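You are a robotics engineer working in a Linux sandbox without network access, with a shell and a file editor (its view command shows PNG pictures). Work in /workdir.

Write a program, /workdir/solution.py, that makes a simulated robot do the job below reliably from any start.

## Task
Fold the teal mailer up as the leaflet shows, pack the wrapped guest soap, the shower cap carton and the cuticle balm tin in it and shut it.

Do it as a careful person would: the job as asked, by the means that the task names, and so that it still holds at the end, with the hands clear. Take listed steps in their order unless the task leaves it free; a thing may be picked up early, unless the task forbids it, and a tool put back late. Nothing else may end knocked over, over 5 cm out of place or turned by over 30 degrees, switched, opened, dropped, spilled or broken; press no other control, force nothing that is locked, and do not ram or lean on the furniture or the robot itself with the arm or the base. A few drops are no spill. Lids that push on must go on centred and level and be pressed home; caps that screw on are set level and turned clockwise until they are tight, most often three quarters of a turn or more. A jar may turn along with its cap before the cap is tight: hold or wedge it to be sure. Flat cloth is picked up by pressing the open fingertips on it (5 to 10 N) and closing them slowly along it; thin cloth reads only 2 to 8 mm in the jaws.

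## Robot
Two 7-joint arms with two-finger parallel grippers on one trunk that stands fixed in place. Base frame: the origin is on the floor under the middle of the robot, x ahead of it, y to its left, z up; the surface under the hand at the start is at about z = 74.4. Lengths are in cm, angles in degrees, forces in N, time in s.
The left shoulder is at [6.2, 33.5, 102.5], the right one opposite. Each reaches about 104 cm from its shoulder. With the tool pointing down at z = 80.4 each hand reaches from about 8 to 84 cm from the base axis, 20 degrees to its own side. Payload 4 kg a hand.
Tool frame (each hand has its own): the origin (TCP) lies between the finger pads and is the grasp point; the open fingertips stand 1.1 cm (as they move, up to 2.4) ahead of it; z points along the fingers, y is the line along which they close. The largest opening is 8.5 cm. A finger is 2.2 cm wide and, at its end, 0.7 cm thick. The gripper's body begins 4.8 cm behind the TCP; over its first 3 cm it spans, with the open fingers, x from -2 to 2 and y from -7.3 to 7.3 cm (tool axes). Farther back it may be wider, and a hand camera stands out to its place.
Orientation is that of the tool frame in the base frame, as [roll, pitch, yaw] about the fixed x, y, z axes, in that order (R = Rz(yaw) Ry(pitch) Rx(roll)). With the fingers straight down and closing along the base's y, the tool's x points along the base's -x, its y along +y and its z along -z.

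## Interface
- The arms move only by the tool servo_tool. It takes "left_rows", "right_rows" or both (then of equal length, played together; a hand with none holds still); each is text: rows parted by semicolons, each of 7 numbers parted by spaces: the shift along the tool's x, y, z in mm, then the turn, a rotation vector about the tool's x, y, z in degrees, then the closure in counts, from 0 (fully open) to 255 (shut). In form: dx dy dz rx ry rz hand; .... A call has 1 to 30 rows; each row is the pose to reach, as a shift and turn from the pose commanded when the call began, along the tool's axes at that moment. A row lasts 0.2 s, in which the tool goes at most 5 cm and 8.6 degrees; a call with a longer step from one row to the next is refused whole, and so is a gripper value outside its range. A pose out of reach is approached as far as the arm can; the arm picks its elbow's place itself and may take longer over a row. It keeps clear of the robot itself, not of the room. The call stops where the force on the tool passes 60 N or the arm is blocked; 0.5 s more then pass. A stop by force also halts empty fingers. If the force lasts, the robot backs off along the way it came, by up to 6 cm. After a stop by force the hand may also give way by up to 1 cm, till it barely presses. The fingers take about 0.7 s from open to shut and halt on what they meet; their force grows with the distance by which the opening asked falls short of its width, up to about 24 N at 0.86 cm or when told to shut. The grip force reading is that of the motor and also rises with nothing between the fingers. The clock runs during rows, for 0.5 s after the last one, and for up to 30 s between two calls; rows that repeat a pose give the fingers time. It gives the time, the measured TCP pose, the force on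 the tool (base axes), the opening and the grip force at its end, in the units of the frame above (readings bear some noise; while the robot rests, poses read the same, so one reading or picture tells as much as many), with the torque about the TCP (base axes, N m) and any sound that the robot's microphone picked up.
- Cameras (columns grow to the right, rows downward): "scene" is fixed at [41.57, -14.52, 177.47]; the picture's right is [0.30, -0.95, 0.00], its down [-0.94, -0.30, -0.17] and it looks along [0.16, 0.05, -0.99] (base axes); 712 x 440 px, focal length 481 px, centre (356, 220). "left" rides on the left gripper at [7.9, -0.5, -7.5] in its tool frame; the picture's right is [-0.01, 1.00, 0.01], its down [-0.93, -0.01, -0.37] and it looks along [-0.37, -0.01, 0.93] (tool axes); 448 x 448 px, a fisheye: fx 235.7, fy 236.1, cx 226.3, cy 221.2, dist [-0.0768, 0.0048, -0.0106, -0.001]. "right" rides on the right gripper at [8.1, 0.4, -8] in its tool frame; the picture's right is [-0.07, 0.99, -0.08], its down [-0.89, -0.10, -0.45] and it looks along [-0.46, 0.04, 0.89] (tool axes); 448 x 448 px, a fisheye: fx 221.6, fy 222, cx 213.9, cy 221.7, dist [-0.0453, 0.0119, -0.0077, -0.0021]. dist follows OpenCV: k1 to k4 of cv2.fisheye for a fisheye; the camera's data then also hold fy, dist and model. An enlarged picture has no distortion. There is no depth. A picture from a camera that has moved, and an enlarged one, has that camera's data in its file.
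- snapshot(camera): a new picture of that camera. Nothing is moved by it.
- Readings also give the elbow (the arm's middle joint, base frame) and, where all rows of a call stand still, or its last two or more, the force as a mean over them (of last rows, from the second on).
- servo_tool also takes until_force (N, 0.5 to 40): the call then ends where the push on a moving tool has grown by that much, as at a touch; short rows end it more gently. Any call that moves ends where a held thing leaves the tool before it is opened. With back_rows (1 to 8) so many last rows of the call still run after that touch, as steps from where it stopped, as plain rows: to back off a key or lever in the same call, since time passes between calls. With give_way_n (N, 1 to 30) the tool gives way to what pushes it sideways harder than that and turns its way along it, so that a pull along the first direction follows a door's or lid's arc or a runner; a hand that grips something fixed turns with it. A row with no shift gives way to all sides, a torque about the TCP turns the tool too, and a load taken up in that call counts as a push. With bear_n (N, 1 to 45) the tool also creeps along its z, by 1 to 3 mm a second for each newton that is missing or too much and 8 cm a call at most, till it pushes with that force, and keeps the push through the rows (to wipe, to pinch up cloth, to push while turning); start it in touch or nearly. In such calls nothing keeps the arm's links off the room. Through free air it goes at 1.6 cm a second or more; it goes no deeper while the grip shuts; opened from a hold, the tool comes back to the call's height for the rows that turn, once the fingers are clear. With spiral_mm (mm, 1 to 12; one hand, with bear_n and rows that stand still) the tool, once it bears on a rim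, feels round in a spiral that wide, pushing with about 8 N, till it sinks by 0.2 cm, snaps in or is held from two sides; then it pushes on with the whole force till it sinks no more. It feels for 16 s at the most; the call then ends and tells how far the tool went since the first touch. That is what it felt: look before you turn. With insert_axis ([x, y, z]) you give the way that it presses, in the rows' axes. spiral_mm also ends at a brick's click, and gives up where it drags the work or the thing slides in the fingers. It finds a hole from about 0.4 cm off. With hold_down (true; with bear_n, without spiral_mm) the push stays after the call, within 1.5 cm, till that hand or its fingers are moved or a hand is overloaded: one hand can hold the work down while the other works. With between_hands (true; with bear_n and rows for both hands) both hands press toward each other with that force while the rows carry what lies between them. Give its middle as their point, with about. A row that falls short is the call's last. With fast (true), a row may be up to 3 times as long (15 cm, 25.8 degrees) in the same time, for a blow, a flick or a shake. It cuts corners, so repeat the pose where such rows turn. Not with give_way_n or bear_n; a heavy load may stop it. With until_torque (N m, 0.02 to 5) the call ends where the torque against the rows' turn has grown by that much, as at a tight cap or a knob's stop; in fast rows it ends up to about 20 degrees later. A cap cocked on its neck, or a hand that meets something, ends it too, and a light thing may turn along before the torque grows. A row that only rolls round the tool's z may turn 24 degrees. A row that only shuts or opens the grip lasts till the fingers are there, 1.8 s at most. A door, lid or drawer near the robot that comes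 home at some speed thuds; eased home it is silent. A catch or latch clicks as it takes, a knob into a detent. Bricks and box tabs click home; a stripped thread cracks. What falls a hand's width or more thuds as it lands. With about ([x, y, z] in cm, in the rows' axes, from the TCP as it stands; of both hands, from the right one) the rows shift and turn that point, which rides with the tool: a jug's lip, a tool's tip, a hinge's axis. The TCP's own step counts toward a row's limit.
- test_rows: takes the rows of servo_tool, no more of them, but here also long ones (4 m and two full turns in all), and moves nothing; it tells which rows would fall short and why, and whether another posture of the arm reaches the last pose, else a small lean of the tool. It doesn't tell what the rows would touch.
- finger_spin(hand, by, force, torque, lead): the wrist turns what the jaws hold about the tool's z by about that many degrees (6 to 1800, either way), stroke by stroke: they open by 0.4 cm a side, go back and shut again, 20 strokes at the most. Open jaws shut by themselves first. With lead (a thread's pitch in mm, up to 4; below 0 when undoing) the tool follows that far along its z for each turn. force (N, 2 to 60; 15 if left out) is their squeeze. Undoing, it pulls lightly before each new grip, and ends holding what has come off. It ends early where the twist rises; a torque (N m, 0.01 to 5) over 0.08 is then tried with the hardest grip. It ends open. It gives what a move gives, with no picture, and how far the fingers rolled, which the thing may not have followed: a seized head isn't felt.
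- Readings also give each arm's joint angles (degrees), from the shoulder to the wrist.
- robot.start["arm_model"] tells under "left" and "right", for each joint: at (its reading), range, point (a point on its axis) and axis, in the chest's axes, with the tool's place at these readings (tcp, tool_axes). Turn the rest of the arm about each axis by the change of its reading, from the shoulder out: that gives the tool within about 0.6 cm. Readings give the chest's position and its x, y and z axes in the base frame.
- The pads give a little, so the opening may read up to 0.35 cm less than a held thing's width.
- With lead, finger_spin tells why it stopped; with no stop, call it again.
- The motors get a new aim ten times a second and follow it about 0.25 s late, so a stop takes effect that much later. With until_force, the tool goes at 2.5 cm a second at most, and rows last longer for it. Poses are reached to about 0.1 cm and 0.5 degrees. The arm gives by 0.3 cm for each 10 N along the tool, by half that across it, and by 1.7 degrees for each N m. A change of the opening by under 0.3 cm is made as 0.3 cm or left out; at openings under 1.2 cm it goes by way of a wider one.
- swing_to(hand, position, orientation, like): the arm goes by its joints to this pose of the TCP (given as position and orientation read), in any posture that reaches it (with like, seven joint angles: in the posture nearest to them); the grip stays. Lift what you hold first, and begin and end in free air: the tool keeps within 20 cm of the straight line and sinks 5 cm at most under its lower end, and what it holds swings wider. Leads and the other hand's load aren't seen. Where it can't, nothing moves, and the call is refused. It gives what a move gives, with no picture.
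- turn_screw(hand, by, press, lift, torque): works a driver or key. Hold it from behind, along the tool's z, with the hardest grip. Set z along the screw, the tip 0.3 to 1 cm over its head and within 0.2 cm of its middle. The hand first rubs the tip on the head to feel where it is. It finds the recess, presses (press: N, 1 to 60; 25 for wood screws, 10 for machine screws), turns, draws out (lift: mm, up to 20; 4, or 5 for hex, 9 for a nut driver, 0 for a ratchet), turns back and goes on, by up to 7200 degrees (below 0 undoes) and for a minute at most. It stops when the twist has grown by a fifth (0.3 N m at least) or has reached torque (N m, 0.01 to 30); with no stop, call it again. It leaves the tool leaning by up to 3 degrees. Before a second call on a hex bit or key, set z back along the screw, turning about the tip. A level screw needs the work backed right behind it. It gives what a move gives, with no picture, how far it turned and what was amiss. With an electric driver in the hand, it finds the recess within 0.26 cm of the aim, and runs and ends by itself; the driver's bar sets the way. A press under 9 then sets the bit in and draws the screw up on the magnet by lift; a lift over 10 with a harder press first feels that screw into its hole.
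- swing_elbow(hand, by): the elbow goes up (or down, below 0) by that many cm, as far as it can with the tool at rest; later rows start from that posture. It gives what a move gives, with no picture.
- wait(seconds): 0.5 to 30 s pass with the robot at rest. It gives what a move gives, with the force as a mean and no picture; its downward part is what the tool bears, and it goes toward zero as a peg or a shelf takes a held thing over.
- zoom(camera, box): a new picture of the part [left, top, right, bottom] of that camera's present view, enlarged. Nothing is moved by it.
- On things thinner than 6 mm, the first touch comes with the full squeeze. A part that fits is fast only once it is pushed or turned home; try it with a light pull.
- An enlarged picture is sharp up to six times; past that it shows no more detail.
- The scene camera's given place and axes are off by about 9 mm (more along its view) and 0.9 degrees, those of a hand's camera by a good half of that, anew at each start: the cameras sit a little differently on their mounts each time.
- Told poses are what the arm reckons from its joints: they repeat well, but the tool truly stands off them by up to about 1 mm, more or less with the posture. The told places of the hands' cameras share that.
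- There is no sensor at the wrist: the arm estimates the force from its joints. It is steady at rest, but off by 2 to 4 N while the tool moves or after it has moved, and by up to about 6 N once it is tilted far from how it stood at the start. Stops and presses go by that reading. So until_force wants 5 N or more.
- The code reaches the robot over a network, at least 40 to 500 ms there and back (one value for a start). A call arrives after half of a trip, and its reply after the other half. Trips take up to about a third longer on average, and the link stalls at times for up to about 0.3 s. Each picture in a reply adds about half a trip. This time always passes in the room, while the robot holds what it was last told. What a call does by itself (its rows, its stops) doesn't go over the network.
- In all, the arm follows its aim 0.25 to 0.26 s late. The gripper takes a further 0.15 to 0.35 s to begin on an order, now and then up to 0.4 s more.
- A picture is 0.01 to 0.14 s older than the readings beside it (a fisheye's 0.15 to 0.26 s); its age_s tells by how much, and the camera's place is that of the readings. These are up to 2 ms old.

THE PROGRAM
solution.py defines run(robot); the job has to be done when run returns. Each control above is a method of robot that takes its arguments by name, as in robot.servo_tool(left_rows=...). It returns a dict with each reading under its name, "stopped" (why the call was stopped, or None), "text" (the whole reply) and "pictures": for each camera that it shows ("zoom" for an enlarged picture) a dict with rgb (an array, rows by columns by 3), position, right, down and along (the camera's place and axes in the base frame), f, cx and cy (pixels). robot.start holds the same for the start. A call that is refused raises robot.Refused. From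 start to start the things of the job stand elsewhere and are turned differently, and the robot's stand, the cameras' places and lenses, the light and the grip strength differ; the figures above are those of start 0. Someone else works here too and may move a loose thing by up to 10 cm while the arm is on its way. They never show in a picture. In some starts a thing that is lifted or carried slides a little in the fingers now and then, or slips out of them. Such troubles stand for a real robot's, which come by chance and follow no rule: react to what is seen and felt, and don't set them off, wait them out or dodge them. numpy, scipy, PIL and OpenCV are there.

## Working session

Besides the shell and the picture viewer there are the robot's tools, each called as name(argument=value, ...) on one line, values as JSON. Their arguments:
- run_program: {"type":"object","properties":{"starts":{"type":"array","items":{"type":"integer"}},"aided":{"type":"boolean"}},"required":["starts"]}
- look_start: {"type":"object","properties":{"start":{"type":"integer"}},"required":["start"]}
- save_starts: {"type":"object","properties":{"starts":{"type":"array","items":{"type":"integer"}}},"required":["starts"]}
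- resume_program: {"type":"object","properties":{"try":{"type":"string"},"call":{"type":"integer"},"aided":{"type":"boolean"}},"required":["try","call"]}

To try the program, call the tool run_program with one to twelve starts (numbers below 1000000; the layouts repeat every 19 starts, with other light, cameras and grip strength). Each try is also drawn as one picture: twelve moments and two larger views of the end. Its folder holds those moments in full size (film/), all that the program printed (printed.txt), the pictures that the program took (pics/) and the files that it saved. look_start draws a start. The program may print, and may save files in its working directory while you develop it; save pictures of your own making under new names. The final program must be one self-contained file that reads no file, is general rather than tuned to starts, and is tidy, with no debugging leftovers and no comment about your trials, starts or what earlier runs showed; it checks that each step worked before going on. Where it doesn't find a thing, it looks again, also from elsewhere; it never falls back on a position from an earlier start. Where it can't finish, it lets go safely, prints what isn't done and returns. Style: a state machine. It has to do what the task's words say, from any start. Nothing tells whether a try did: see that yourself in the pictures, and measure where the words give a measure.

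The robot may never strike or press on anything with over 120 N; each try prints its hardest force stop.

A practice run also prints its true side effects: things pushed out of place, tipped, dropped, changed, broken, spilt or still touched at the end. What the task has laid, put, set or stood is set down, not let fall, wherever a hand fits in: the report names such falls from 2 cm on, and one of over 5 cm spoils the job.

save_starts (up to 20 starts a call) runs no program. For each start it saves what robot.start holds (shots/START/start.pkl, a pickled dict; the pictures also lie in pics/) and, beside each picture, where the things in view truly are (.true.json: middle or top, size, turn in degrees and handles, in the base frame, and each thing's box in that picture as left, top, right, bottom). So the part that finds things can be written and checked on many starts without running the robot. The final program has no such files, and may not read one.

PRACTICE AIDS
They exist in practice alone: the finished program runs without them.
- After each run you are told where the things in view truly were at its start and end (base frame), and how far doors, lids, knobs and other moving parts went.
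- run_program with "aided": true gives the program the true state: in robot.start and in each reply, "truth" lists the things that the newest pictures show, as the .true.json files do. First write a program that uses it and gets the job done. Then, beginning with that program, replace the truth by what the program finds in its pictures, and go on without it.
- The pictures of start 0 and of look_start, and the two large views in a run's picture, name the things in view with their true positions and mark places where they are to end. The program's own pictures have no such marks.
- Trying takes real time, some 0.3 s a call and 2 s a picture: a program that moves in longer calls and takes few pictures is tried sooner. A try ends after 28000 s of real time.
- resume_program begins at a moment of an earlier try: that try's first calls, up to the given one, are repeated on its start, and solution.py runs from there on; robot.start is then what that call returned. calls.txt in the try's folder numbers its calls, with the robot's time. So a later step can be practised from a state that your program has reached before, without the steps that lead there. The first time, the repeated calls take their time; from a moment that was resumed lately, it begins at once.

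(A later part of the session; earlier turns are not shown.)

```bash
cd /workdir && cat dev/mock.py dev/debug.py; for f in B M MA MS R L F G P; do echo "--- $f"; cat dev/$f; done; cat dev/r1.py dev/all.py dev/nopic.py
```

```text
"""Rough offline replica built from my own measurements: hinged blank, floating grippers, IK check."""
import mujoco, numpy as np, pickle, math, cv2, json
from scipy.spatial.transform import Rotation as Rot
from scipy.spatial import ConvexHull
def ahead(w): return math.sqrt(5.75**2-(w/2-.57)**2)-3.3
def rect(a,b,c,d): return [(a,c),(b,c),(b,d),(a,d)]
PAN={'base':(None,None,None,rect(-9.58,9.58,-5.6,5.6),0),
 'front wall':('base',(0,-5.6),(-1,0),rect(-9.33,9.33,-11.4,-5.6),18.7),
 'back wall':('base',(0,5.6),(1,0),rect(-9.33,9.33,5.6,11.39),18.7),
 'lid':('back wall',(0,11.39),(1,0),rect(-8.75,8.75,11.39,22.36),17.5),
 'tuck flap':('lid',(0,22.36),(1,0),[(-8.3,22.36),(8.3,22.36),(8.3,25.5),(7.7,26.9),(6.3,27.5),(-6.3,27.5),(-7.7,26.9),(-8.3,25.5)],16.6)}
for n,s in (('right',1),('left',-1)):
    m=lambda P,t=1:[(s*a,t*b) for a,b in P]
    ear=[(9.33,5.85),(14.3,5.85),(14.7,6.25),(14.7,9.7),(12.1,11.05),(9.33,11.2)]
    PAN[n+' front ear']=('front wall',(s*9.33,0),(0,-s),m(ear,-1),5.35); PAN[n+' back ear']=('back wall',(s*9.33,0),(0,-s),m(ear),5.35)
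    PAN[n+' outer wall']=('base',(s*9.58,0),(0,-s),m(rect(9.58,15.38,-5.6,5.6)),11.2)
    PAN[n+' wall top']=(n+' outer wall',(s*15.38,0),(0,-s),m(rect(15.38,15.87,-5.3,5.3)),10.6)
    PAN[n+' inner wall']=(n+' wall top',(s*15.87,0),(0,-s),m([(15.87,-5.3),(21.5,-5),(21.5,5),(15.87,5.3)]),10.6)
    PAN[n+' lid wing']=('lid',(s*8.75,0),(0,-s),m([(8.75,11.68),(9.7,11.84),(10.5,12.2),(11.25,12.76),(12.2,13.76),(13.75,16.1),(13.8,20.05),(8.75,21.85)]),10.2)
EDGES={0: (35.4, -6), 1: (32.7, -14), 2: (38.1, 8), 3: (29.8, 0), 4: (36.4, 6), 5: (43.4, -10), 6: (38.8, -2), 7: (42.0, -14), 8: (28.0, -13), 9: (37.9, 11), 10: (45.4, -10), 11: (34.2, 9), 12: (32.2, -10), 13: (31.8, 11), 14: (28.3, -2), 15: (43.0, -11), 16: (35.1, -8), 17: (36.3, -4), 18: (42.4, 4)}
class Refused(Exception): pass
class Arm:
    def __init__(s,m,c):
        s.q0=np.radians(m['at']); s.q=s.q0.copy(); s.lim=np.radians(m['range']); s.P=np.array(m['point'])+c; s.A=np.array(m['axis']); s.t=np.array(m['tcp'])+c; s.R=Rot.from_matrix(np.array(m['tool_axes']).T).as_matrix()
    def fk(s,q):
        R=np.eye(3); t=np.zeros(3); P=[];A=[]
        for i in range(7):
            P.append(R@s.P[i]+t); A.append(R@s.A[i]); Ri=cv2.Rodrigues(s.A[i]*(q[i]-s.q0[i]))[0]; t=t+R@(s.P[i]-Ri@s.P[i]); R=R@Ri
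        return R@s.t+t,R@s.R,np.array(P),np.array(A)
    def ik(s,p,R,n=8,like=None):
        for i in range(n):
            t,Q,P,A=s.fk(s.q); e=np.r_[(p-t)/30,cv2.Rodrigues(R@Q.T)[0].ravel()]; J=np.vstack([np.cross(A,t-P).T/30,A.T])
            if like is None and abs(e).max()<2e-4: break
            for _ in range(2):
                Ji=J.T@np.linalg.inv(J@J.T+1e-4*np.eye(6)); d=Ji@e
                out=(s.q+d<s.lim[:,0])|(s.q+d>s.lim[:,1])
                if not out.any() or like is not None: break
                J=J*~(out&(np.minimum(s.q-s.lim[:,0],s.lim[:,1]-s.q)<1e-3))
            if like is not None and i<n-4: d+=.5*(np.eye(7)-Ji@J)@(like-s.q)
            s.q=np.clip(s.q+d*min(1,.15/max(abs(d).max(),1e-9)),*s.lim.T)
        t,Q,s.pts,_=s.fk(s.q); s.line=np.vstack([np.linspace(a,b,8) for a,b in((s.pts[1],s.pts[3]),(s.pts[3],s.pts[5]),(s.pts[5],t-Q[:,2]*18))])
        return np.linalg.norm(p-t)+30*np.linalg.norm(cv2.Rodrigues(R@Q.T)[0])
class Mock:
    Refused=Refused
    def __init__(s,layout=17,k=1.,hard=.3,frac=.55,mu=1.,muc=.4,box=None,sets={},items=True,physics=True,quiet=False,seed=0):
        s.seed=seed+layout*10; s.shots=[]
        st=pickle.load(open(f'/workdir/shots/{layout}/start.pkl','rb')); s.st=st; s.frac=frac; s.hard=hard; s.quiet=quiet
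        th={t['name']:t for c in('left','right','scene') for t in json.load(open(f'/workdir/shots/{layout}/pics/000_{c}.true.json'))['things']}
        M=th['teal mailer']; s.T=T=M['foot_top_z'][0]; s.edge=ex,ea=EDGES[layout]; bx,by,byaw=box or (*M['centre'][:2],M['yaw'])
        f=lambda *a:' '.join('%.5f'%(v/100) for v in a)
        def body(n):
            par,h,ax,P,L=PAN[n]; lo,hi=np.min(P,0),np.max(P,0)
            shape=f'type="box" pos="{f(*(lo+hi)/2,0)}" size="{f(*(hi-lo)/2,.09)}"' if (len(P)==4 or 'tuck' in n) and 'inner' not in n else f'type="mesh" mesh="{n}"'
            j='<freejoint name="box"/>' if par is None else f'<joint name="{n}" pos="{f(*h,0)}" axis="{ax[0]} {ax[1]} 0" stiffness="{k*.0095*L}" damping="{2e-4*L}" armature="2e-5" frictionloss="{1e-4*L}" range="-170 {100 if "top" in n else 172}"/>'
            return f'<body name="{n}" '+(f'pos="{f(bx,by,T+.1)}" euler="0 0 {byaw}"' if par is None else '')+f'>{j}<geom name="{n}" {shape} density="230" friction="{muc}" rgba=".1 .6 .6 1"/>'+''.join(body(c) for c in PAN if PAN[c][0]==n)+'</body>'
        X='<mujoco><option timestep="0.001" integrator="implicitfast" cone="elliptic" impratio="10"><flag midphase="disable" multiccd="enable"/></option><default><geom solref=".003 1" solimp=".98 .999 .0005"/></default><asset>'
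        for n,v in PAN.items(): X+=f'<mesh name="{n}" vertex="'+' '.join(f(a,b,z) for a,b in v[3] for z in(-.09,.09))+'"/>'
        c,sn=math.cos(math.radians(ea)),math.sin(math.radians(ea))
        X+=f'</asset><worldbody><geom name="table" type="box" size=".35 .8 .015" pos="{f(ex+35*c,35*sn,T-1.5)}" euler="0 0 {ea}" friction=".4" rgba=".7 .7 .5 1"/>'+body('base')
        s.items={}
        for n in ('wrapped guest soap','shower cap carton','cuticle balm tin') if items else ():
            t=s.items[n]=th[n]; X+=f'<body name="{n}" pos="{f(*t["centre"])}" euler="0 0 {t["yaw"]}"><freejoint/><geom name="{n}" type="{"cylinder" if "tin" in n else "box"}" size="{f(*np.array(t["size"])[1 if "tin" in n else 0:]/2)}" mass=".03" friction=".4" rgba=".9 .5 .7 1"/></body>'
        E=A=''
        for h in 'lr':
            X+=f'<body name="m{h}" mocap="true" pos="0 0 2"/><body name="{h}" pos="0 0 2" gravcomp="1"><freejoint name="{h}"/><inertial pos="0 0 0" mass="1" diaginertia=".02 .02 .02"/>'
            ct='contype="2" conaffinity="5"' if h=='l' else 'contype="4" conaffinity="3"'
            G=lambda n,ty,sz,p,e='0 0 0',fr=.6:f'<geom name="{h}.{n}" type="{ty}" size="{f(*sz)}" pos="{f(*p)}" euler="{e}" {ct} friction="{fr}" rgba=".35 .35 .35 1"/>'
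            X+=G('palm','box',(1.6,3.8,2),(0,0,-6.9))+G('body','cylinder',(3.75,2.3),(0,0,-10.8))+G('wrist','cylinder',(4.4,10),(0,0,-23))+G('cam','box',(1.4,1.4,1.4),(8.7,0,-9),'0 -25 0')+G('stalk','box',(2.3,.6,.4),(5.7,0,-10.5),'0 -25 0')+G('module','box',(2.3,4.6,1.4),(6.2,0,-14.5))+G('plug','box',(1.3,1.8,2.3),(-5,0,-10.2))
            for i,sg in enumerate((1,-1)):
                X+=G(f'link{i}','box',(1.95,.6,2.6),(0,sg*5,-5),'10 0 0')+G(f'inlink{i}','box',(1.95,.6,3.2),(0,sg*2,-5),'10 0 0')
                X+=f'<body name="{h}f{i}" gravcomp="1"><inertial pos="0 0 0" mass=".05" diaginertia="1e-5 1e-5 1e-5"/><joint name="{h}y{i}" type="slide" axis="0 {sg} 0" damping="60" armature=".3"/><joint name="{h}z{i}" type="slide" axis="0 0 1" damping="200" armature=".3"/>'+G(f'pad{i}','box',(1.1,.32,1.9),(0,sg*.32,-1.9),fr=mu)+G(f'knee{i}','box',(1.35,1.55,.55),(0,sg*1.7,-4.7),f'{-20*sg} 0 0')+'</body>'
                A+=f'<position joint="{h}y{i}" kp="5600" forcerange="-24 24"/><position joint="{h}z{i}" kp="50000"/>'
            X+='</body>'; E+=f'<weld body1="m{h}" body2="{h}" solref="-880 -60" solimp=".5 .5 .1"/><joint joint1="{h}y0" joint2="{h}y1" solref=".003 1"/>'
        s.m=m=mujoco.MjModel.from_xml_string(X+f'</worldbody><equality>{E}</equality><actuator>{A}</actuator></mujoco>'); s.d=d=mujoco.MjData(m)
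        s.names=[n for n in PAN if n!='base']; s.adr=np.array([m.joint(n).qposadr[0] for n in s.names]); s.latched=set(); s.jid=np.array([m.joint(n).id for n in s.names]); s.M0=k*.0023*np.array([PAN[n][4] for n in s.names]); s.peak=np.full(len(s.names),.21)
        for n,v in sets.items():
            for a,nn in zip(s.adr,s.names):
                if n in nn and (n!='lid' or nn==n): m.qpos_spring[a]=d.qpos[a]=math.radians(v); s.peak[s.names.index(nn)]=.21+math.radians(v)/frac
        s.arm={h:Arm(st['arm_model'][h],np.array(st['chest position'])) for h in('left','right')}
        s.cmd={h:[np.array(st[h+'_position']),Rot.from_euler('xyz',st[h+'_orientation'],degrees=True),8.5] for h in s.arm}; s.w={h:8.5 for h in s.arm}
        s.seen={}; s.warn={}; s.sound=''; s.frames=[]; s.track=[]
        for h in s.arm: s.place(h)
        s.play({},.3); s.seen={}; s.start=s.reply(); s.start.update(pictures=st['pictures'],arm_model=st['arm_model']); s.start['chest position']=st['chest position']
    def place(s,h):
        p,R,w=s.cmd[h]; s.d.joint(h[0]).qpos[:]=np.r_[p/100,np.roll(R.as_quat(),1)]
        for i in (0,1): s.d.joint(f'{h[0]}y{i}').qpos[0]=s.w[h]/200; s.d.joint(f'{h[0]}z{i}').qpos[0]=ahead(s.w[h])/100
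    def force(s,h): return (s.d.body(h[0]).xpos-s.d.mocap_pos[int(h=='right')])*1650
    def play(s,to,dur,until=None):
        m,d=s.m,s.d; n=max(1,round(dur/.01)); fr={h:list(v) for h,v in s.cmd.items()}; f6=np.zeros(6)
        Q={h:np.roll((fr[h][1]*Rot.from_rotvec(np.outer(np.arange(1,n+1)/n,(fr[h][1].inv()*to.get(h,fr[h])[1]).as_rotvec()))).as_quat(),1,1) for h in fr}
        for k in range(n):
            for i,h in enumerate(s.arm):
                b=to.get(h,fr[h]); d.mocap_pos[i]=(fr[h][0]+(b[0]-fr[h][0])*(k+1)/n)/100; d.mocap_quat[i]=Q[h][k]
                s.w[h]+=min(.12,max(-.12,b[2]-s.w[h])); w=min(8.5,max(0,d.joint(h[0]+'y0').qpos[0]*200)); a=ahead(w)
                d.ctrl[4*i:4*i+4]=[(s.w[h] if s.w[h]>.01 or w<.08 else -.8)/200,a/100]*2
                for g,p,q in (('link',(w/2+2.6,a-5),(5.5+1.1*w/8.5,-6.3-2.6*w/8.5)),('inlink',(w/2+.95,a-4.3),(1.3,-7.5))):
                    for ii,sg in enumerate((1,-1)):
                        G=m.geom(f'{h[0]}.{g}{ii}'); t=-sg*math.atan2(p[0]-q[0],p[1]-q[1])/2; G.pos[:]=0,sg*(p[0]+q[0])/200,(p[1]+q[1])/200; G.quat[:]=math.cos(t),math.sin(t),0,0
            mujoco.mj_step(m,d,10)
            q=d.qpos[s.adr]; s.peak=np.maximum(s.peak,abs(q)); gap=s.peak-s.frac*(s.peak-.21); free=m.jnt_stiffness[s.jid]<2.9
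            m.qpos_spring[s.adr[free]]=np.clip(m.qpos_spring[s.adr],q-gap,q+.6*gap)[free]; m.jnt_stiffness[s.jid[free]]=(s.M0*(1+s.hard*(s.peak-.21)/1.57)/gap)[free]
            for sd in('left','right'):
                J=[d.joint(f'{sd} {x}') for x in('outer wall','wall top','inner wall')]; q=np.degrees([x.qpos[0] for x in J])
                if sd not in s.latched and q[0]>85 and q.sum()>267:
                    s.latched.add(sd); s.sound+='\nsound: a click'
                    for x in J: jj=m.joint(x.name); jj.stiffness[0]=3; m.dof_damping[jj.dofadr[0]]=.05; m.qpos_spring[jj.qposadr[0]]=math.radians(80 if 'top' in x.name else 99.5 if 'inner' in x.name else 90)
            s.F={'l':np.zeros(3),'r':np.zeros(3)}
            if k%4==3 or k==n-1:
                tot={}
                for ci,c in enumerate(d.contact):
                    a,b=m.geom(c.geom1).name,m.geom(c.geom2).name
                    if a[1]!='.' and b[1]!='.' and 'table' in (a,b): continue
                    mujoco.mj_contactForce(m,d,ci,f6); key=tuple(sorted((a,b),key=lambda x:(x[1]!='.',x))); tot[key]=tot.get(key,0)+f6[0]
                    for x,sg in((a,-1),(b,1)):
                        if x[1]=='.': s.F[x[0]]+=sg*f6[:3]@c.frame.reshape(3,3)
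                for key,v in tot.items(): s.seen[key]=max(s.seen.get(key,0),v)
                if until and any(np.linalg.norm(s.F[h[0]]-s.F0[h[0]])>until for h in to):
                    for i,h in enumerate(s.arm): s.cmd[h]=[d.body(h[0]).xpos*100,Rot.from_quat(np.roll(d.body(h[0]).xquat,-1)),s.cmd[h][2]]
                    return True
        s.cmd.update({h:list(v) for h,v in to.items()})
    def reach(s,h,p,R):
        a=s.arm[h]; q0=a.q.copy(); e=a.ik(p,R.as_matrix(),14); s.track.append((h,'row',p,R)); mg=np.degrees(np.minimum(a.q-a.lim[:,0],a.lim[:,1]-a.q))
        def W(k,v): s.warn[h[0]+':'+k]=max(s.warn.get(h[0]+':'+k,-999),round(float(v),1))
        if e>.3: W('SHORT',e)
        if abs(a.q-q0).max()>.8: W('spin',math.degrees(abs(a.q-q0).max()))
        if all(hasattr(b,'line') for b in s.arm.values()):
            gap=np.linalg.norm(s.arm['left'].line[:,None]-s.arm['right'].line,axis=2).min()
            if gap<14: W('armgap',14-gap)
        if a.line[:,2].min()<s.T+7: W('low',s.T+7-a.line[:,2].min())
        for i in np.where(mg<[4,4,4,3,4,4,10])[0]: W('j%d'%(i+1),abs(math.degrees(a.q[i])))
        for x in np.linspace(p,a.pts[5],5):
            if x[0]<21 and abs(x[1])<43 and 80<x[2]<95: W('beam',21-x[0])
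        ex,ea=s.edge
        for x in list(np.linspace(p,a.pts[5],4)):
            v=(x[0]-ex)*math.cos(math.radians(ea))+x[1]*math.sin(math.radians(ea))+4.5-42-.25*(x[2]-s.T)
            if v>0 and x[2]<s.T+35 and x[0]>68: W('leaflet?',v)
    def reply(s,stopped=None):
        d=s.d; r={'t':d.time,'stopped':stopped,'text':'t: 0'+s.sound,'pictures':{}}; s.sound=''
        for h in s.arm:
            b=d.body(h[0]); r.update({h+'_position':list(b.xpos*100),h+'_orientation':list(Rot.from_quat(np.roll(b.xquat,-1)).as_euler('xyz',degrees=True)),h+'_ft_force':list(s.F[h[0]]),h+'_gripper_width':d.joint(h[0]+'y0').qpos[0]*200,h+'_joint angles':list(np.degrees(s.arm[h].q)),h+'_wrist_torque':[0,0,0],h+'_elbow':list(s.arm[h].fk(s.arm[h].q)[2][3])})
        def T(n,b,**k):
            R=d.body(b).xmat.reshape(3,3); return dict(name=n,centre=list(d.body(b).xpos*100),yaw=math.degrees(math.atan2(R[1,0],R[0,0])),tilt=round(math.degrees(math.acos(min(1,R[2,2])))),foot_top_z=[s.T,s.T+.2],**k)
        r['truth']=[T('teal mailer','base')]+[T(n,n,size=t['size']) for n,t in s.items.items()]+[dict(name='teal mailer '+n,now=math.degrees(d.qpos[a])) for n,a in zip(s.names,s.adr)]
        return r
    def servo_tool(s,left_rows=None,right_rows=None,until_force=None):
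        rows={h:np.array([x.split() for x in t.split(';')],float) for h,t in(('left',left_rows),('right',right_rows)) if t}; c={h:list(v) for h,v in s.cmd.items()}; s.F0=s.F
        for i in range(len(next(iter(rows.values())))):
            to={h:(c[h][0]+c[h][1].apply(r[i,:3]/10),c[h][1]*Rot.from_rotvec(r[i,3:6],degrees=True),8.5*(1-r[i,6]/255)) for h,r in rows.items()}
            L=max(np.linalg.norm(to[h][0]-s.cmd[h][0]) for h in to)
            if L>5 or max((to[h][1].inv()*s.cmd[h][1]).magnitude() for h in to)>.1501 or any(not 0<=r[i,6]<=255 for r in rows.values()): raise Refused('row')
            for h in to: s.reach(h,*to[h][:2])
            if s.play(to,max(.2,L/2.5) if until_force else .2,until_force): s.play({},.5); return s.reply('stopped in row %d: touch'%(i+1))
        s.play({},.6); return s.reply()
    def swing_to(s,hand,position,orientation,like):
        s.cmd[hand][:2]=np.array(position),Rot.from_euler('xyz',orientation,degrees=True); a=s.arm[hand]; q0=a.q.copy(); a.q=np.radians(like); e=a.ik(s.cmd[hand][0],s.cmd[hand][1].as_matrix(),60,np.radians(like)); s.swung(hand,q0,a.q); s.reach(hand,*s.cmd[hand][:2]); s.track.append((hand,'swing',*s.cmd[hand][:2])); s.place(hand); s.play({},.2); return s.reply()
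    def swung(s,h,q0,q1):
< truncated lines 157-163 >
...='scene':
            R0=Rot.from_euler('xyz',s.st[camera+'_orientation'],degrees=True).as_matrix(); b=d.body(camera[0]); Q=b.xmat.reshape(3,3)@R0.T
            A=Q@A; c=b.xpos*100+Q@(c-s.st[camera+'_position']); p.update(position=c,right=A[:,0],down=A[:,1],along=A[:,2],dist=np.zeros(4),fy=p['f'])
        e=np.random.RandomState(len(camera)+s.seed).randn(6)*(.5 if camera=='scene' else .28); c=c+A@e[:3]; A=A@Rot.from_rotvec(e[3:],degrees=True).as_matrix()
        y,x=np.mgrid[:H,:W]; x=(x-p['cx'])/p['f']; y=(y-p['cy'])/p['f']; r=np.hypot(x,y)+1e-9
        ray=(np.dstack([x,y,x*0+1])/np.hypot(r,1)[...,None] if camera=='scene' else np.dstack([x*np.sin(r)/r,y*np.sin(r)/r,np.cos(r)]))@A.T
        def proj(P):
            q=(P-c)@A; r=np.hypot(q[:,0],q[:,1])+1e-9; k=1/q[:,2] if camera=='scene' else np.arctan2(r,q[:,2])/r
            return np.c_[p['cx']+p['f']*k*q[:,0],p['cy']+p['f']*k*q[:,1]]
        t=(s.T-c[2])/np.minimum(ray[...,2],-1e-6); P=c+ray*t[...,None]; ex,ea=s.edge; ea=math.radians(ea); dep=(P[...,0]-ex)*math.cos(ea)+P[...,1]*math.sin(ea)
        im=np.zeros((H,W,3),np.uint8)+np.uint8((95,92,85)); im[(dep>0)&(dep<45)&(abs(P[...,1])<66)]=(165,160,115); zb=np.full((H,W),1e9)
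        def face(V,col):
            n=np.cross(V[1]-V[0],V[2]-V[1]); D=np.vstack([np.linspace(a,b,6,endpoint=False) for a,b in zip(V,np.roll(V,-1,0))]); q=proj(D)
            x0,y0=np.maximum(q.min(0)-1,0).astype(int); x1,y1=np.minimum(q.max(0)+2,(W,H)).astype(int)
            if x1<=x0 or y1<=y0: return
            R=ray[y0:y1,x0:x1]; t=((V[0]-c)@n)/(R@n+1e-12); P=c+R*t[...,None]; k=(t>0)&(t<zb[y0:y1,x0:x1])
            for a,b in zip(V,np.roll(V,-1,0)): k&=(P-a)@np.cross(n,b-a)>=0
            zb[y0:y1,x0:x1][k]=t[k]; im[y0:y1,x0:x1][k]=col
        def prism(P,z0,z1,R,o,col):
            lo,hi=(np.c_[P,np.full(len(P),z)]@R.T+o for z in(z0,z1)); face(lo,col); face(hi,col)
            for i in range(len(P)): face(np.array([lo[i-1],lo[i],hi[i],hi[i-1]]),col)
        circ=np.c_[np.cos(np.arange(12)*.5236),np.sin(np.arange(12)*.5236)]; sq=np.array(rect(-1,1,-1,1))
        for n,v in PAN.items(): b=d.body(n); prism(np.array(v[3]),-.09,.09,b.xmat.reshape(3,3),b.xpos*100,(45,120,105))
        for n,t in s.items.items():
            b=d.body(n); z=np.array(t['size'])/2; R,o=b.xmat.reshape(3,3),b.xpos*100
            prism((circ if 'tin' in n else sq)*z[:2],-z[2],z[2],R,o,(140,190,135) if 'carton' in n else (215,210,165))
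            if 'carton' not in n: prism(circ*1.6 if 'tin' in n else sq*(1.25,z[1]+.01),-z[2]-.01,z[2]+.01,R,o,(215,140,120) if 'tin' in n else (110,105,130))
            n=m.geom(g).name
            if n[1]=='.' and not(n[0]==camera[0] and n[2:5] in('cam','sta','mod','wri','bod','plu')):
                z=m.geom_size[g]*100; box=m.geom_type[g]==6; h=z[2 if box else 1]; prism(sq*z[:2] if box else circ*z[0],-h,h,d.geom_xmat[g].reshape(3,3),d.geom_xpos[g]*100,(30,30,28))
        if camera=='scene':
            for a in s.arm.values():
                for P in getattr(a,'line',[]): cv2.circle(im,tuple(int(v) for v in proj(P[None])[0]),int(5*p['f']/np.linalg.norm(P-c)),(205,205,195),-1)
        p['rgb']=im; s.shots.append(im); r=s.reply(); r['pictures']={camera:p}; return r
    def report(s):
        sh=lambda n:n if n[1]=='.' else ''.join(x[0] for x in n.split()) if ' ' in n else n
        o=' '.join('%s/%s:%.0f'%(sh(a),sh(b),v) for (a,b),v in sorted(s.seen.items()) if v>(.3 if a[1]=='.' else 1.5))+(' WARN %s'%s.warn if s.warn else ''); s.seen={}; s.warn={}; return o
    def views(s):
        m,d=s.m,s.d; B=d.body('base'); R0=B.xmat.reshape(3,3); yaw=math.atan2(R0[1,0],R0[0,0]); faces=[]
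        for g in range(1,m.ngeom):
            z=m.geom_size[g]
            if m.geom_type[g]==7: i=m.geom_dataid[g]; V=m.mesh_vert[m.mesh_vertadr[i]:][:m.mesh_vertnum[i]]
            elif m.geom_type[g]==6: V=np.array([(a,b,c) for a in(-1,1) for b in(-1,1) for c in(-1,1)])*z
            else: V=np.array([(z[0]*math.cos(a),z[0]*math.sin(a),c*z[1]) for a in np.arange(10)*.628 for c in(-1,1)])
            V=(V@d.geom_xmat[g].reshape(3,3).T+d.geom_xpos[g]-B.xpos)*100-(0,0,7); H=ConvexHull(V); faces+=[(V[t],e,m.geom_rgba[g,2::-1]) for t,e in zip(H.simplices,H.equations)]
        out=[]; yy,xx=np.mgrid[:260,:340]; xx=(xx-170)/7; yy=(130-yy)/7
        for az,el in((-1.1,.55),(0,.02)):
            a=az+yaw; w=np.array([math.cos(a)*math.cos(el),math.sin(a)*math.cos(el),math.sin(el)]); r=np.array([-math.sin(a),math.cos(a),0]); u=np.cross(w,r); im=np.full((260,340,3),235,np.uint8); zb=np.full((260,340),-1e9)
            for V,e,c in faces:
                if e[:3]@w<1e-3: continue
                k=np.zeros((260,340),np.uint8); cv2.fillConvexPoly(k,np.int32(np.c_[170+7*V@r,130-7*V@u]),1); k=k>0
                z=np.clip(-(e[3]+xx[k]*(e[:3]@r)+yy[k]*(e[:3]@u))/(e[:3]@w),(V@w).min(),(V@w).max()); ok=z>zb[k]; k[k]=ok; zb[k]=z[ok]; im[k]=c*255*(.8+.45*(e[:3]@(.6*u+.6*r+.5*w)))
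            out.append(im)
        return np.hstack(out)


import builtins, pickle, time
np.set_printoptions(precision=1,suppress=True,linewidth=200)
def log(*a):
    with open('log.txt','a') as f: builtins.print(*a,file=f)
TRUTH={}; FRESH=set(); DBG={}; SCENE=MOCK=JOB=None; PICS=True
def dbg_truth(r):
    for t in r.get('truth',[]):
        n=t['name'].replace('teal mailer ',''); TRUTH[n]=t; FRESH.add(n)
def dbg_reply(r):
    FRESH.clear(); dbg_truth(r)
    for l in r['text'].split('\n'):
        if not l.startswith(('left_','right_','t:','chest','left joint','right joint','stops so')): log('  !',l[:230])
def true_frame(z=None):
    m=TRUTH['teal mailer']
    return Frame([*m['centre'][:2],m['foot_top_z'][0] if z is None else z],m['yaw'])
class Counted:
    def __init__(s,robot): s.r=robot; s.n=0; s.start=robot.start; s.Refused=robot.Refused; s.t=0
    def __getattr__(s,k):
        def f(**kw):
            s.n+=1; r=getattr(s.r,k)(**kw); dbg_truth(r); s.t=r.get('t',s.t); return r
        return f
def dbg_begin(robot):
    global SCENE
    r=Counted(robot); dbg_truth(robot.start); DBG['t0']=time.time()
    SCENE=robot.start.get('pictures',{}).get('scene') or r.snapshot(camera='scene')['pictures']['scene']
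    return r
def dbg(job,tag,frame=None,pic=False,joints=False):
    a=job.arms; F=frame or job.box or Frame((0,0,SURFACE),0)
    if pic and job.box and (PICS or 'SETBACK' in tag):
        c=SCENE
        d=job.box.point(0,2,4)-c['position']; k=c['f']/(d@c['along']); x,y=c['cx']+k*(d@c['right']),c['cy']+k*(d@c['down'])
        job.robot.zoom(camera='scene',box=[int(max(0,x-28*k)),int(max(0,y-22*k)),int(min(711,x+28*k)),int(min(439,y+22*k))])
    o='%s #%d t=%.0f'%(tag,job.robot.n,a.reading['t'])
    for h in HANDS: o+=' |%s%s F%s w%.2f'%(h[0],F.local(a.measured(h).tip),np.round(a.force(h)@F.axes).astype(int),a.width(h))+(str(np.round(a.reading[h+'_joint angles']).astype(int)) if joints else '')
    m=TRUTH.get('teal mailer')
    if m: o+=' |M%s %.0f %s '%(F.local(m['centre']),wrap(m['yaw']-F.yaw),m['tilt'])+' '.join('%s=%.0f'%(''.join(x[0] for x in n.split()),t['now']) for n,t in sorted(TRUTH.items()) if 'now' in t and abs(t['now'])>.6 and n in FRESH)
    if tag in('set down','pushed','shut'): o+=' '.join(' %s%s %.0f'%(i.name[:3],F.local(TRUTH[i.name]['centre']),wrap(TRUTH[i.name]['yaw']-F.yaw-90,0,180)) for i in ITEMS if i.name in FRESH and norm(F.local(TRUTH[i.name]['centre']))<14)
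    log(' '.join(o.split()))
def dbg_fit(job,views,box,shape,creases):
    m=TRUTH.get('teal mailer')
    o='fit #%d t=%.0f r=%.0f %s %.1f match %.2f'%(job.robot.n,job.robot.t,time.time()-DBG['t0'],box.origin,box.yaw,match(views,box,shape))+''.join(' %s=%.0f'%(c,shape[c]) for c in creases)
    if m: o+=' |M%s %.1f '%(box.local(m['centre']),wrap(m['yaw']-box.yaw))+' '.join('%s=%.0f'%(''.join(x[0] for x in n.split()),t['now']) for n,t in sorted(TRUTH.items()) if 'now' in t and abs(t['now'])>.6 and n in FRESH)
    log(' '.join(o.split()))
def dbg_item(item,found):
    t=TRUTH.get(item.name)
    log('  item',item.name[:7],'none' if found is None else '%s %.0f score %.2f'%(found.origin[:2],found.yaw,DBG['score'])+(' err %s %.0f'%((found.origin-t['centre'])[:2],wrap(found.yaw-t['yaw'],0,180)) if t else ''))
def dbg_state(job,name):
    log('==',name,'#%d'%job.robot.n)
    if not MOCK:
        fr=lambda f:f and (list(f.origin),f.yaw)
        d={k:v for k,v in vars(job).items() if k not in('robot','arms','eyes','box','table','packed','shifted')}
        d.update(state=name,box=fr(job.box),table=fr(job.table),packed=[i.name for i in job.packed],height=job.eyes.height,mounts=job.eyes.mounts,empty=job.arms.empty,preload=job.arms.preload,aim={h:(p.tip,p.axes,p.width) for h,p in job.arms.aim.items()})
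        DBG.setdefault('states',{})[job.robot.n]=pickle.dumps(d); pickle.dump(DBG['states'],open('states.pkl','wb'))
def restore(robot,blob,aims=True):
    global JOB
    robot=dbg_begin(robot); j=JOB=Job(robot); d=pickle.loads(blob); fr=lambda f:f and Frame(*f)
    j.eyes.height,j.eyes.mounts,j.arms.empty,j.arms.preload=(d.pop(k) for k in('height','mounts','empty','preload')); aim=d.pop('aim')
    if aims: j.arms.aim={h:Pose(*p) for h,p in aim.items()}
    d.update(box=fr(d['box']),table=fr(d['table']),packed=[i for i in ITEMS if i.name in d['packed']]); st=d.pop('state'); vars(j).update(d); j.survey=getattr(j,st)
    return j
def handzoom(j,cam,p,r):
    v=View(cam,j.robot.snapshot(camera=cam)['pictures'][cam],j.eyes.height); x,y=v.project(p); k=r/v.pixel_size(p)
    try: j.robot.zoom(camera=cam,box=[int(max(0,x-k)),int(max(0,y-k)),int(min(447 if cam!='scene' else 711,x+k)),int(min(439,y+k))])
    except Exception as e: log('zoom',e)
--- B
#!/bin/bash
# build: B exp.py -> experiment build; B -> final build
cd /workdir
if [ -n "$1" ]; then cat src/*.py dev/debug.py dev/$1 > solution.py; else cat src/*.py | grep -v '#D$' > solution.py; fi
python3 -c "import solution" 
--- M
#!/usr/bin/env python3
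"""M exp.py [kwargs for Mock] : builds the experiment and runs it on the offline replica"""
import sys,glob,os,traceback; os.environ['OMP_NUM_THREADS']=os.environ['OPENBLAS_NUM_THREADS']='1'; sys.path.insert(0,'/workdir/dev')
import mock,numpy as np,cv2
src=''.join(open(f).read() for f in sorted(glob.glob(os.environ.get('SRC','/workdir/src')+'/*.py'))+['/workdir/dev/debug.py','/workdir/dev/'+sys.argv[1]])
fn='/tmp/built%d.py'%os.getpid(); open(fn,'w').write(src); G={}; exec(compile(src,fn,'exec'),G)
r=eval('mock.Mock(%s)'%(sys.argv[2] if len(sys.argv)>2 else '')); G['MOCK']=r
def log(*a):
    t=' '.join(map(str,a)); c='' if t.startswith('  !') else r.report()
    r.track.append((None,t.split('#')[0],0,0))
    if r.quiet==2:
        if 'WARN' in c or 'SETBACK' in t or t.startswith(('shut','aside')): print(t.split('|')[0]+(t[t.index('|M'):] if t.startswith('shut') else ''),c[c.index('WARN'):] if 'WARN' in c else '')
    else: print((t.split('#')[0]+t[t.index('|M'):] if r.quiet and '|M' in t else t)+('  >> '+c if c else ''))
G['log']=log; G['PICS']='N' in os.environ
try: G['run'](r)
except Exception: print(traceback.format_exc(limit=-2)); r.quiet=0; G['dbg'](G['JOB'],'CRASH',pic=True)
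if r.frames:
    f=r.frames[-int(os.environ.get('N',4)):]; f+=[f[0]*0]*(len(f)%2); cv2.imwrite('/workdir/dev/v.png',np.vstack([np.hstack(f[i:i+2]) for i in range(0,len(f),2)]))
import pickle; pickle.dump(r.track,open('/tmp/track.pkl','wb'))
--- MA
#!/bin/bash
# MA "layouts" "extra kwargs" : replica batch, logs in /tmp/ml
mkdir -p /tmp/ml; rm -f /tmp/ml/*; rm -rf /tmp/srcsnap; cp -r /workdir/src /tmp/srcsnap
echo $1 | tr ' ' '\n' | SRC=/tmp/srcsnap xargs -P 2 -I{} sh -c "nice /workdir/dev/M ${3:-all.py} 'layout={},muc=.27,$2' > /tmp/ml/{}.txt 2>&1"
--- MS
#!/bin/bash
for f in $(ls /tmp/ml | sort -n); do echo "## $f $(grep -c '^aside.*\[' /tmp/ml/$f) aside $(grep -c '^slid' /tmp/ml/$f) slides"; sed -E "s/'.:swing': 'dev1?[0-9] sink[0-9] [^']*',? ?//g; s/WARN \{\}//" /tmp/ml/$f | grep -E "WARN|SETBACK|Not done|^shut|Error|aside.*None" | sed -E 's/^(shut).*(llw=.*)>>.*/\1 \2/; s/^([^#|]*)[#|].*WARN/\1 WARN/; s/(SETBACK[^#]*)#.*/\1/' | cut -c1-170; done
--- R
#!/usr/bin/env python3
"""R run call exp.py : build with the saved job state of that run embedded as BLOB"""
import sys,glob,pickle,os
os.system('/workdir/dev/B '+sys.argv[3]); S=pickle.load(open(glob.glob('/workdir/runs/%s*/states.pkl'%sys.argv[1])[0],'rb'))
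open('/workdir/solution.py','a').write('\nBLOB=%r\n'%S[int(sys.argv[2])])
--- L
#!/bin/bash
cd /workdir; date; cat $(ls -d runs/* | tail -1)/log.txt
--- F
#!/bin/bash
sed -E 's/ (lbe|lfe|rbe|rfe|liw|riw|low|row|lwt|rwt)=[0-9]+//g' | cut -c1-330
--- G
#!/bin/bash
sed -E 's/ (lbe|lfe|rbe|rfe|llw|rlw|l)=-?[0-9]+//g' | cut -c1-230
--- P
#!/usr/bin/env python3
"""P run pattern [slice] : montage"""
import sys,glob,cv2,re,os,numpy as np
run=sorted(glob.glob('/workdir/runs/'+sys.argv[1]) or glob.glob('/workdir/runs/'+sys.argv[1]+'*'))[-1]
f=[x for x in sorted(glob.glob(run+'/pics/*.png')) if re.search(sys.argv[2],x.split('/')[-1])]
if len(sys.argv)>3: f=eval('f['+sys.argv[3]+']')
a=[cv2.imread(x) for x in f]; H=int(os.environ.get('H',360))
a=[cv2.resize(x,(x.shape[1]*H//x.shape[0],H),interpolation=cv2.INTER_AREA) for x in a]
for x,n in zip(a,f): cv2.putText(x,n.split('/')[-1],(3,15),0,.5,(0,0,255),1)
rows=[[]]
for x in a:
    if sum(y.shape[1] for y in rows[-1])+x.shape[1]>1440: rows.append([])
    rows[-1].append(x)
rows=[np.hstack(r) for r in rows]; W=max(r.shape[1] for r in rows)
cv2.imwrite('/workdir/dev/v.png',np.vstack([np.pad(r,((0,0),(0,W-r.shape[1]),(0,0))) for r in rows]))
def run(robot):
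    j=restore(robot,BLOB,False); A=j.arms; F=j.box; h='right'; A.aim[h]=side_push(F,90,0)
    def d(t): log(t,'w%.2f g%.1f'%(A.width(h),A.reading[h+'_grip_force']),F.local(A.measured(h).tip),A.force(h)@F.axes,[TRUTH['right '+n]['now'] for n in('outer wall','wall top','inner wall')],TRUTH['shower cap carton']['centre'][2])
    A.move(h,*[side_push(F,90,top) for top in range(5,81,5)],step=.4); d('rolled')
    P=lambda u,z,w:F.pose((u,0,z),90,26,-90,w)
    A.move(h,P(8.8,2.4,2.2),P(9.1,2.2,1.4),*[P(9.33,2.2,.667)]*5,step=.5); d('closed')
    for z in (1.8,1.4,1.0): A.move(h,P(9.33,z,.667),step=.15); d('stroke')
    A.move(h,*[P(9.33,1.2,3)]*4); d('opened'); handzoom(j,'left',F.point(9,0,2),7)
    for w in (.733,.7,.667,.633,.6,.567,.5):
        A.move(h,*[P(9.33,2,1.5)]*3,*[P(9.33,2,w)]*5); d('ask %.2f'%w)
        A.move(h,P(9.33,1.2,w),step=.2); d('   stroke')
        A.move(h,*[P(9.33,1.2,1.5)]*3)
    A.move(h,*[P(9.33,1.2,3)]*3,P(9.33,1.2,3).backed(8),*[Pose(F.point(u,-3,z),side_push(F,90,0).axes,3) for u,z in ((11,9),(22,6))]); d('unwound')
    A.park(h); t=TRUTH['shower cap carton']; G=lambda w,z=0:Pose((*t['centre'][:2],j.eyes.height+.45+z),attitude(t['yaw']),w)
    A.move(h,G(6,5),G(6))
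    for w in (3.67,3.6,3.53,3.47,3.4,3.3,3.2,3.0):
        A.move(h,*[G(4.6)]*3,*[G(w)]*5); d('carton %.2f'%w)
        A.move(h,G(w,1),step=.5); d('   lifted'); A.move(h,G(w),step=.5)
    A.move(h,*[G(5)]*3,G(5,6))

PICS=False
```

```bash
cd /workdir && ls runs | tail -8; for r in 038 039; do cat runs/${r}*/log.txt | cut -c1-200; done; sed -n 157,164p dev/mock.py
```

```text
033_start17
034_start17
035_start17
037_start1
037_start10
037_start17
038_start17
039_start17
rolled #2 t=352 |l[-8.1 1.9 6.1] F[ 2 -1 6] w8.50 |r[ 9. -0.6 3.2] F[-1 -1 0] w1.88 |M[-0.1 -0.3 0.2] -2 0 lbe=88 lfe=86 llw=6 low=4 rbe=90 rfe=90 riw=62 rlw=-1 row=89 rwt=100
down #3 t=354 |l[-8.1 1.9 6.1] F[ 2 -1 6] w8.50 |r[ 8.8 -0.1 1.3] F[-1 -1 2] w2.38 |M[-0.1 -0.4 0.2] -2 0 fw=91 lbe=88 lfe=86 llw=6 low=4 rbe=90 rfe=90 riw=64 row=89 rwt=100
near #4 t=355 |l[-8.1 1.9 6.1] F[ 3 -1 6] w8.50 |r[ 9.1 -0.2 1.3] F[-1 -2 4] w1.68 |M[ 0.2 -0.4 0.2] -2 0 fw=91 lbe=88 lfe=82 llw=3 low=5 rbe=90 rfe=90 riw=84 row=89 rwt=85
squeezed #5 t=356 |l[-8.1 1.9 6.1] F[ 2 -1 6] w8.50 |r[ 9.5 -0.1 1.3] F[ 0 -3 4] w0.63 |M[ 0.1 -0.4 0.2] -2 0 bw=88 lbe=88 lfe=82 llw=3 low=4 rbe=90 rfe=90 riw=106 row=90 rwt=74
opened #8 t=359 |l[-8.1 1.9 6.1] F[ 2 -1 6] w8.50 |r[ 9.5 -0.1 1.1] F[ 0 -2 -2] w3.04 |M[ 0.1 -0.4 0.2] -2 0 bw=88 lbe=88 lfe=82 llw=3 low=4 rbe=90 rfe=90 riw=104 row=90 rwt=76
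backed #11 t=361 |l[-8.1 1.9 6.1] F[2 0 6] w8.50 |r[ 9.5 -3.7 8.3] F[ 1 -2 -1] w3.04 |M[ 0.1 -0.4 0.2] -2 0 lbe=88 lfe=81 llw=3 low=4 rbe=90 rfe=90 riw=103 rlw=-1 row=90 rwt=76
unwound #14 t=363 |l[-8.1 1.9 6.1] F[ 1 -1 6] w8.50 |r[11.1 -3.2 9. ] F[-2 -1 -2] w3.04 |M[ 0.1 -0.4 0.2] -2 0 lbe=88 lfe=81 llw=3 low=4 rbe=90 rfe=90 riw=102 rlw=-1 row=90 rwt=77
unwound #15 t=365 |l[-8.1 1.9 6.1] F[ 2 -1 6] w8.50 |r[22.1 -3.1 5.9] F[-2 0 -2] w3.04 |M[ 0.1 -0.4 0.2] -2 0 bw=87 fw=91 lbe=88 lfe=81 llw=3 low=4 l=1 rfe=90 rwt=77
rolled w1.88 g0.7 [ 9.  -0.6  3.2] [-1.1 -1.4 -0.9] [89.3, 99.9, 62.3] 75.7
closed w0.76 g3.0 [ 9.5 -0.1  2.3] [ 1.4 -1.7  2.6] [89.7, 74.1, 104.8] 75.7
stroke w0.76 g3.5 [ 9.5 -0.1  2. ] [ 0.8 -0.7  4. ] [89.7, 74.1, 104.9] 75.7
  ! stopped in row 3 (right hand): the held thing left the tool; the commanded pose is now the measured one
stroke w0.69 g1.9 [9.4 0.  1.4] [ 3.1 -2.  -0.4] [90.4, 78.7, 101.2] 75.7
stroke w0.69 g1.5 [9.5 0.1 1.1] [ 3.3 -1.6  1.6] [90.4, 81.6, 98.3] 75.7
opened w2.97 g0.2 [9.3 0.  1.2] [ 0.2 -1.6 -1.3] [89.6, 81.8, 97.4] 75.7
ask 0.73 w0.82 g1.7 [9.4 0.1 2. ] [ 2.4 -1.9  0.4] [90.4, 81.8, 97.4] 75.7
   stroke w0.82 g1.4 [9.4 0.1 1.2] [ 3.8 -1.8  0.4] [90.4, 82.0, 97.3] 75.7
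ask 0.70 w0.76 g1.7 [9.4 0.  2.1] [ 2.9 -1.7 -0.6] [90.4, 82.2, 97.3] 75.7
   stroke w0.76 g1.8 [9.4 0.1 1.4] [ 3.3 -1.   2.4] [90.4, 84.7, 94.9] 75.7
ask 0.67 w0.76 g1.8 [9.4 0.  2. ] [ 2.6 -2.4 -2.2] [90.4, 84.8, 94.7] 75.7
   stroke w0.76 g1.6 [9.4 0.1 1.3] [ 3.2 -1.6  0.6] [90.4, 86.9, 92.7] 75.7
  ! stopped in row 8 (right hand): the held thing left the tool; the commanded pose is now the measured one
ask 0.63 w0.73 g0.8 [9.3 0.1 2. ] [ 1.1 -2.5 -1.8] [89.8, 85.5, 93.9] 75.7
   stroke w0.73 g0.9 [9.4 0.  1.2] [ 2.1 -2.9 -0.7] [89.6, 84.4, 95.0] 75.7
ask 0.60 w0.69 g1.0 [9.3 0.  2. ] [ 1.7 -2.5 -2. ] [89.5, 84.1, 95.8] 75.7
   stroke w0.63 g1.0 [ 9.3 -0.   1.1] [ 1.9 -2.  -1.3] [89.7, 82.4, 98.0] 75.7
ask 0.57 w0.69 g3.4 [9.4 0.  1.9] [ 1.2 -2.  -1.2] [89.6, 82.1, 98.3] 75.7
   stroke w0.63 g3.4 [9.3 0.1 1.5] [ 2.5 -2.   4. ] [89.8, 82.4, 98.0] 75.7
ask 0.50 w0.63 g4.5 [9.3 0.  2. ] [ 1.2 -2.1  0. ] [89.6, 81.9, 98.5] 75.7
   stroke w0.63 g4.7 [9.3 0.1 1.5] [ 2.4 -2.9  4.8] [89.7, 82.6, 97.8] 75.7
unwound w3.00 g0.0 [22.1 -3.   6. ] [-3.1  1.  -3.2] [89.5, 81.8, 97.5] 75.7
carton 3.67 w3.73 g0.0 [42.1  6.5  0.5] [-0.3 -0.8 -1. ] [89.5, 81.8, 97.5] 75.7
   lifted w3.73 g0.0 [42.1  6.4  1.5] [-0.9 -0.9 -1.2] [89.5, 81.8, 97.5] 75.7
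carton 3.60 w3.56 g0.0 [42.1  6.5  0.5] [-1.  -1.1 -0.7] [89.5, 81.8, 97.5] 75.7
   lifted w3.56 g0.0 [42.1  6.6  1.5] [-0.9 -1.9 -1.3] [89.5, 81.8, 97.5] 75.7
carton 3.53 w3.56 g0.1 [42.1  6.5  0.5] [-1.4 -1.1 -1.3] [89.5, 81.8, 97.5] 75.7
   lifted w3.56 g0.1 [42.1  6.5  1.5] [-1.4 -1.1 -1.7] [89.5, 81.8, 97.5] 75.7
carton 3.47 w3.46 g0.0 [42.1  6.5  0.5] [-1.4 -0.5 -1. ] [89.5, 81.8, 97.5] 75.7
   lifted w3.46 g0.1 [42.1  6.5  1.5] [-1.2 -1.1 -1. ] [89.5, 81.8, 97.5] 75.7
carton 3.40 w3.43 g1.1 [42.1  6.5  0.5] [-0.5 -0.9 -0.8] [89.5, 81.8, 97.5] 75.7
   lifted w3.43 g1.0 [42.1  6.5  1.6] [-0.6 -1.5 -1.1] [89.5, 81.8, 97.5] 76.7
carton 3.30 w3.43 g2.6 [42.1  6.5  0.5] [ 0.6 -1.9 -0.8] [89.5, 81.8, 97.5] 75.7
   lifted w3.43 g2.5 [42.1  6.5  1.5] [ 0.  -1.9 -1. ] [89.5, 81.8, 97.5] 76.7
carton 3.20 w3.40 g4.1 [42.1  6.5  0.6] [ 0.3 -1.5  0.3] [89.5, 81.8, 97.5] 75.7
   lifted w3.40 g3.8 [42.1  6.5  1.6] [ 0.5 -1.5 -0.3] [89.5, 81.8, 97.5] 76.7
carton 3.00 w3.40 g9.4 [42.1  6.5  0.6] [-0.6 -1.2 -1.2] [89.5, 81.8, 97.5] 75.7
   lifted w3.40 g9.3 [42.1  6.5  1.6] [-0.8 -1.6 -0.6] [89.5, 81.8, 97.5] 76.7
        P=np.array([s.arm[h].fk(q)[0] for q in np.linspace(q0,q1,12)]); dev=np.linalg.norm(P[:,None]-np.linspace(P[0],P[-1],20),axis=2).min(1).max(); sink=min(P[0,2],P[-1,2])-P[:,2].min()
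        if dev>15 or sink>3: s.warn[h[0]+':swing']='dev%.0f sink%.0f %s'%(dev,sink,np.round(np.degrees(q0)).astype(int))
    def wait(s,seconds): s.play({},min(seconds,1)); return s.reply()
    def zoom(s,**k): s.frames.append(s.views()); return s.reply()
    def snapshot(s,camera):
        m,d=s.m,s.d; p=dict(s.st['pictures'][camera]); H,W=p['rgb'].shape[:2]; A=np.column_stack([p[k] for k in('right','down','along')]); c=p['position']
        if camera!='scene':
            R0=Rot.from_euler('xyz',s.st[camera+'_orientation'],degrees=True).as_matrix(); b=d.body(camera[0]); Q=b.xmat.reshape(3,3)@R0.T
```

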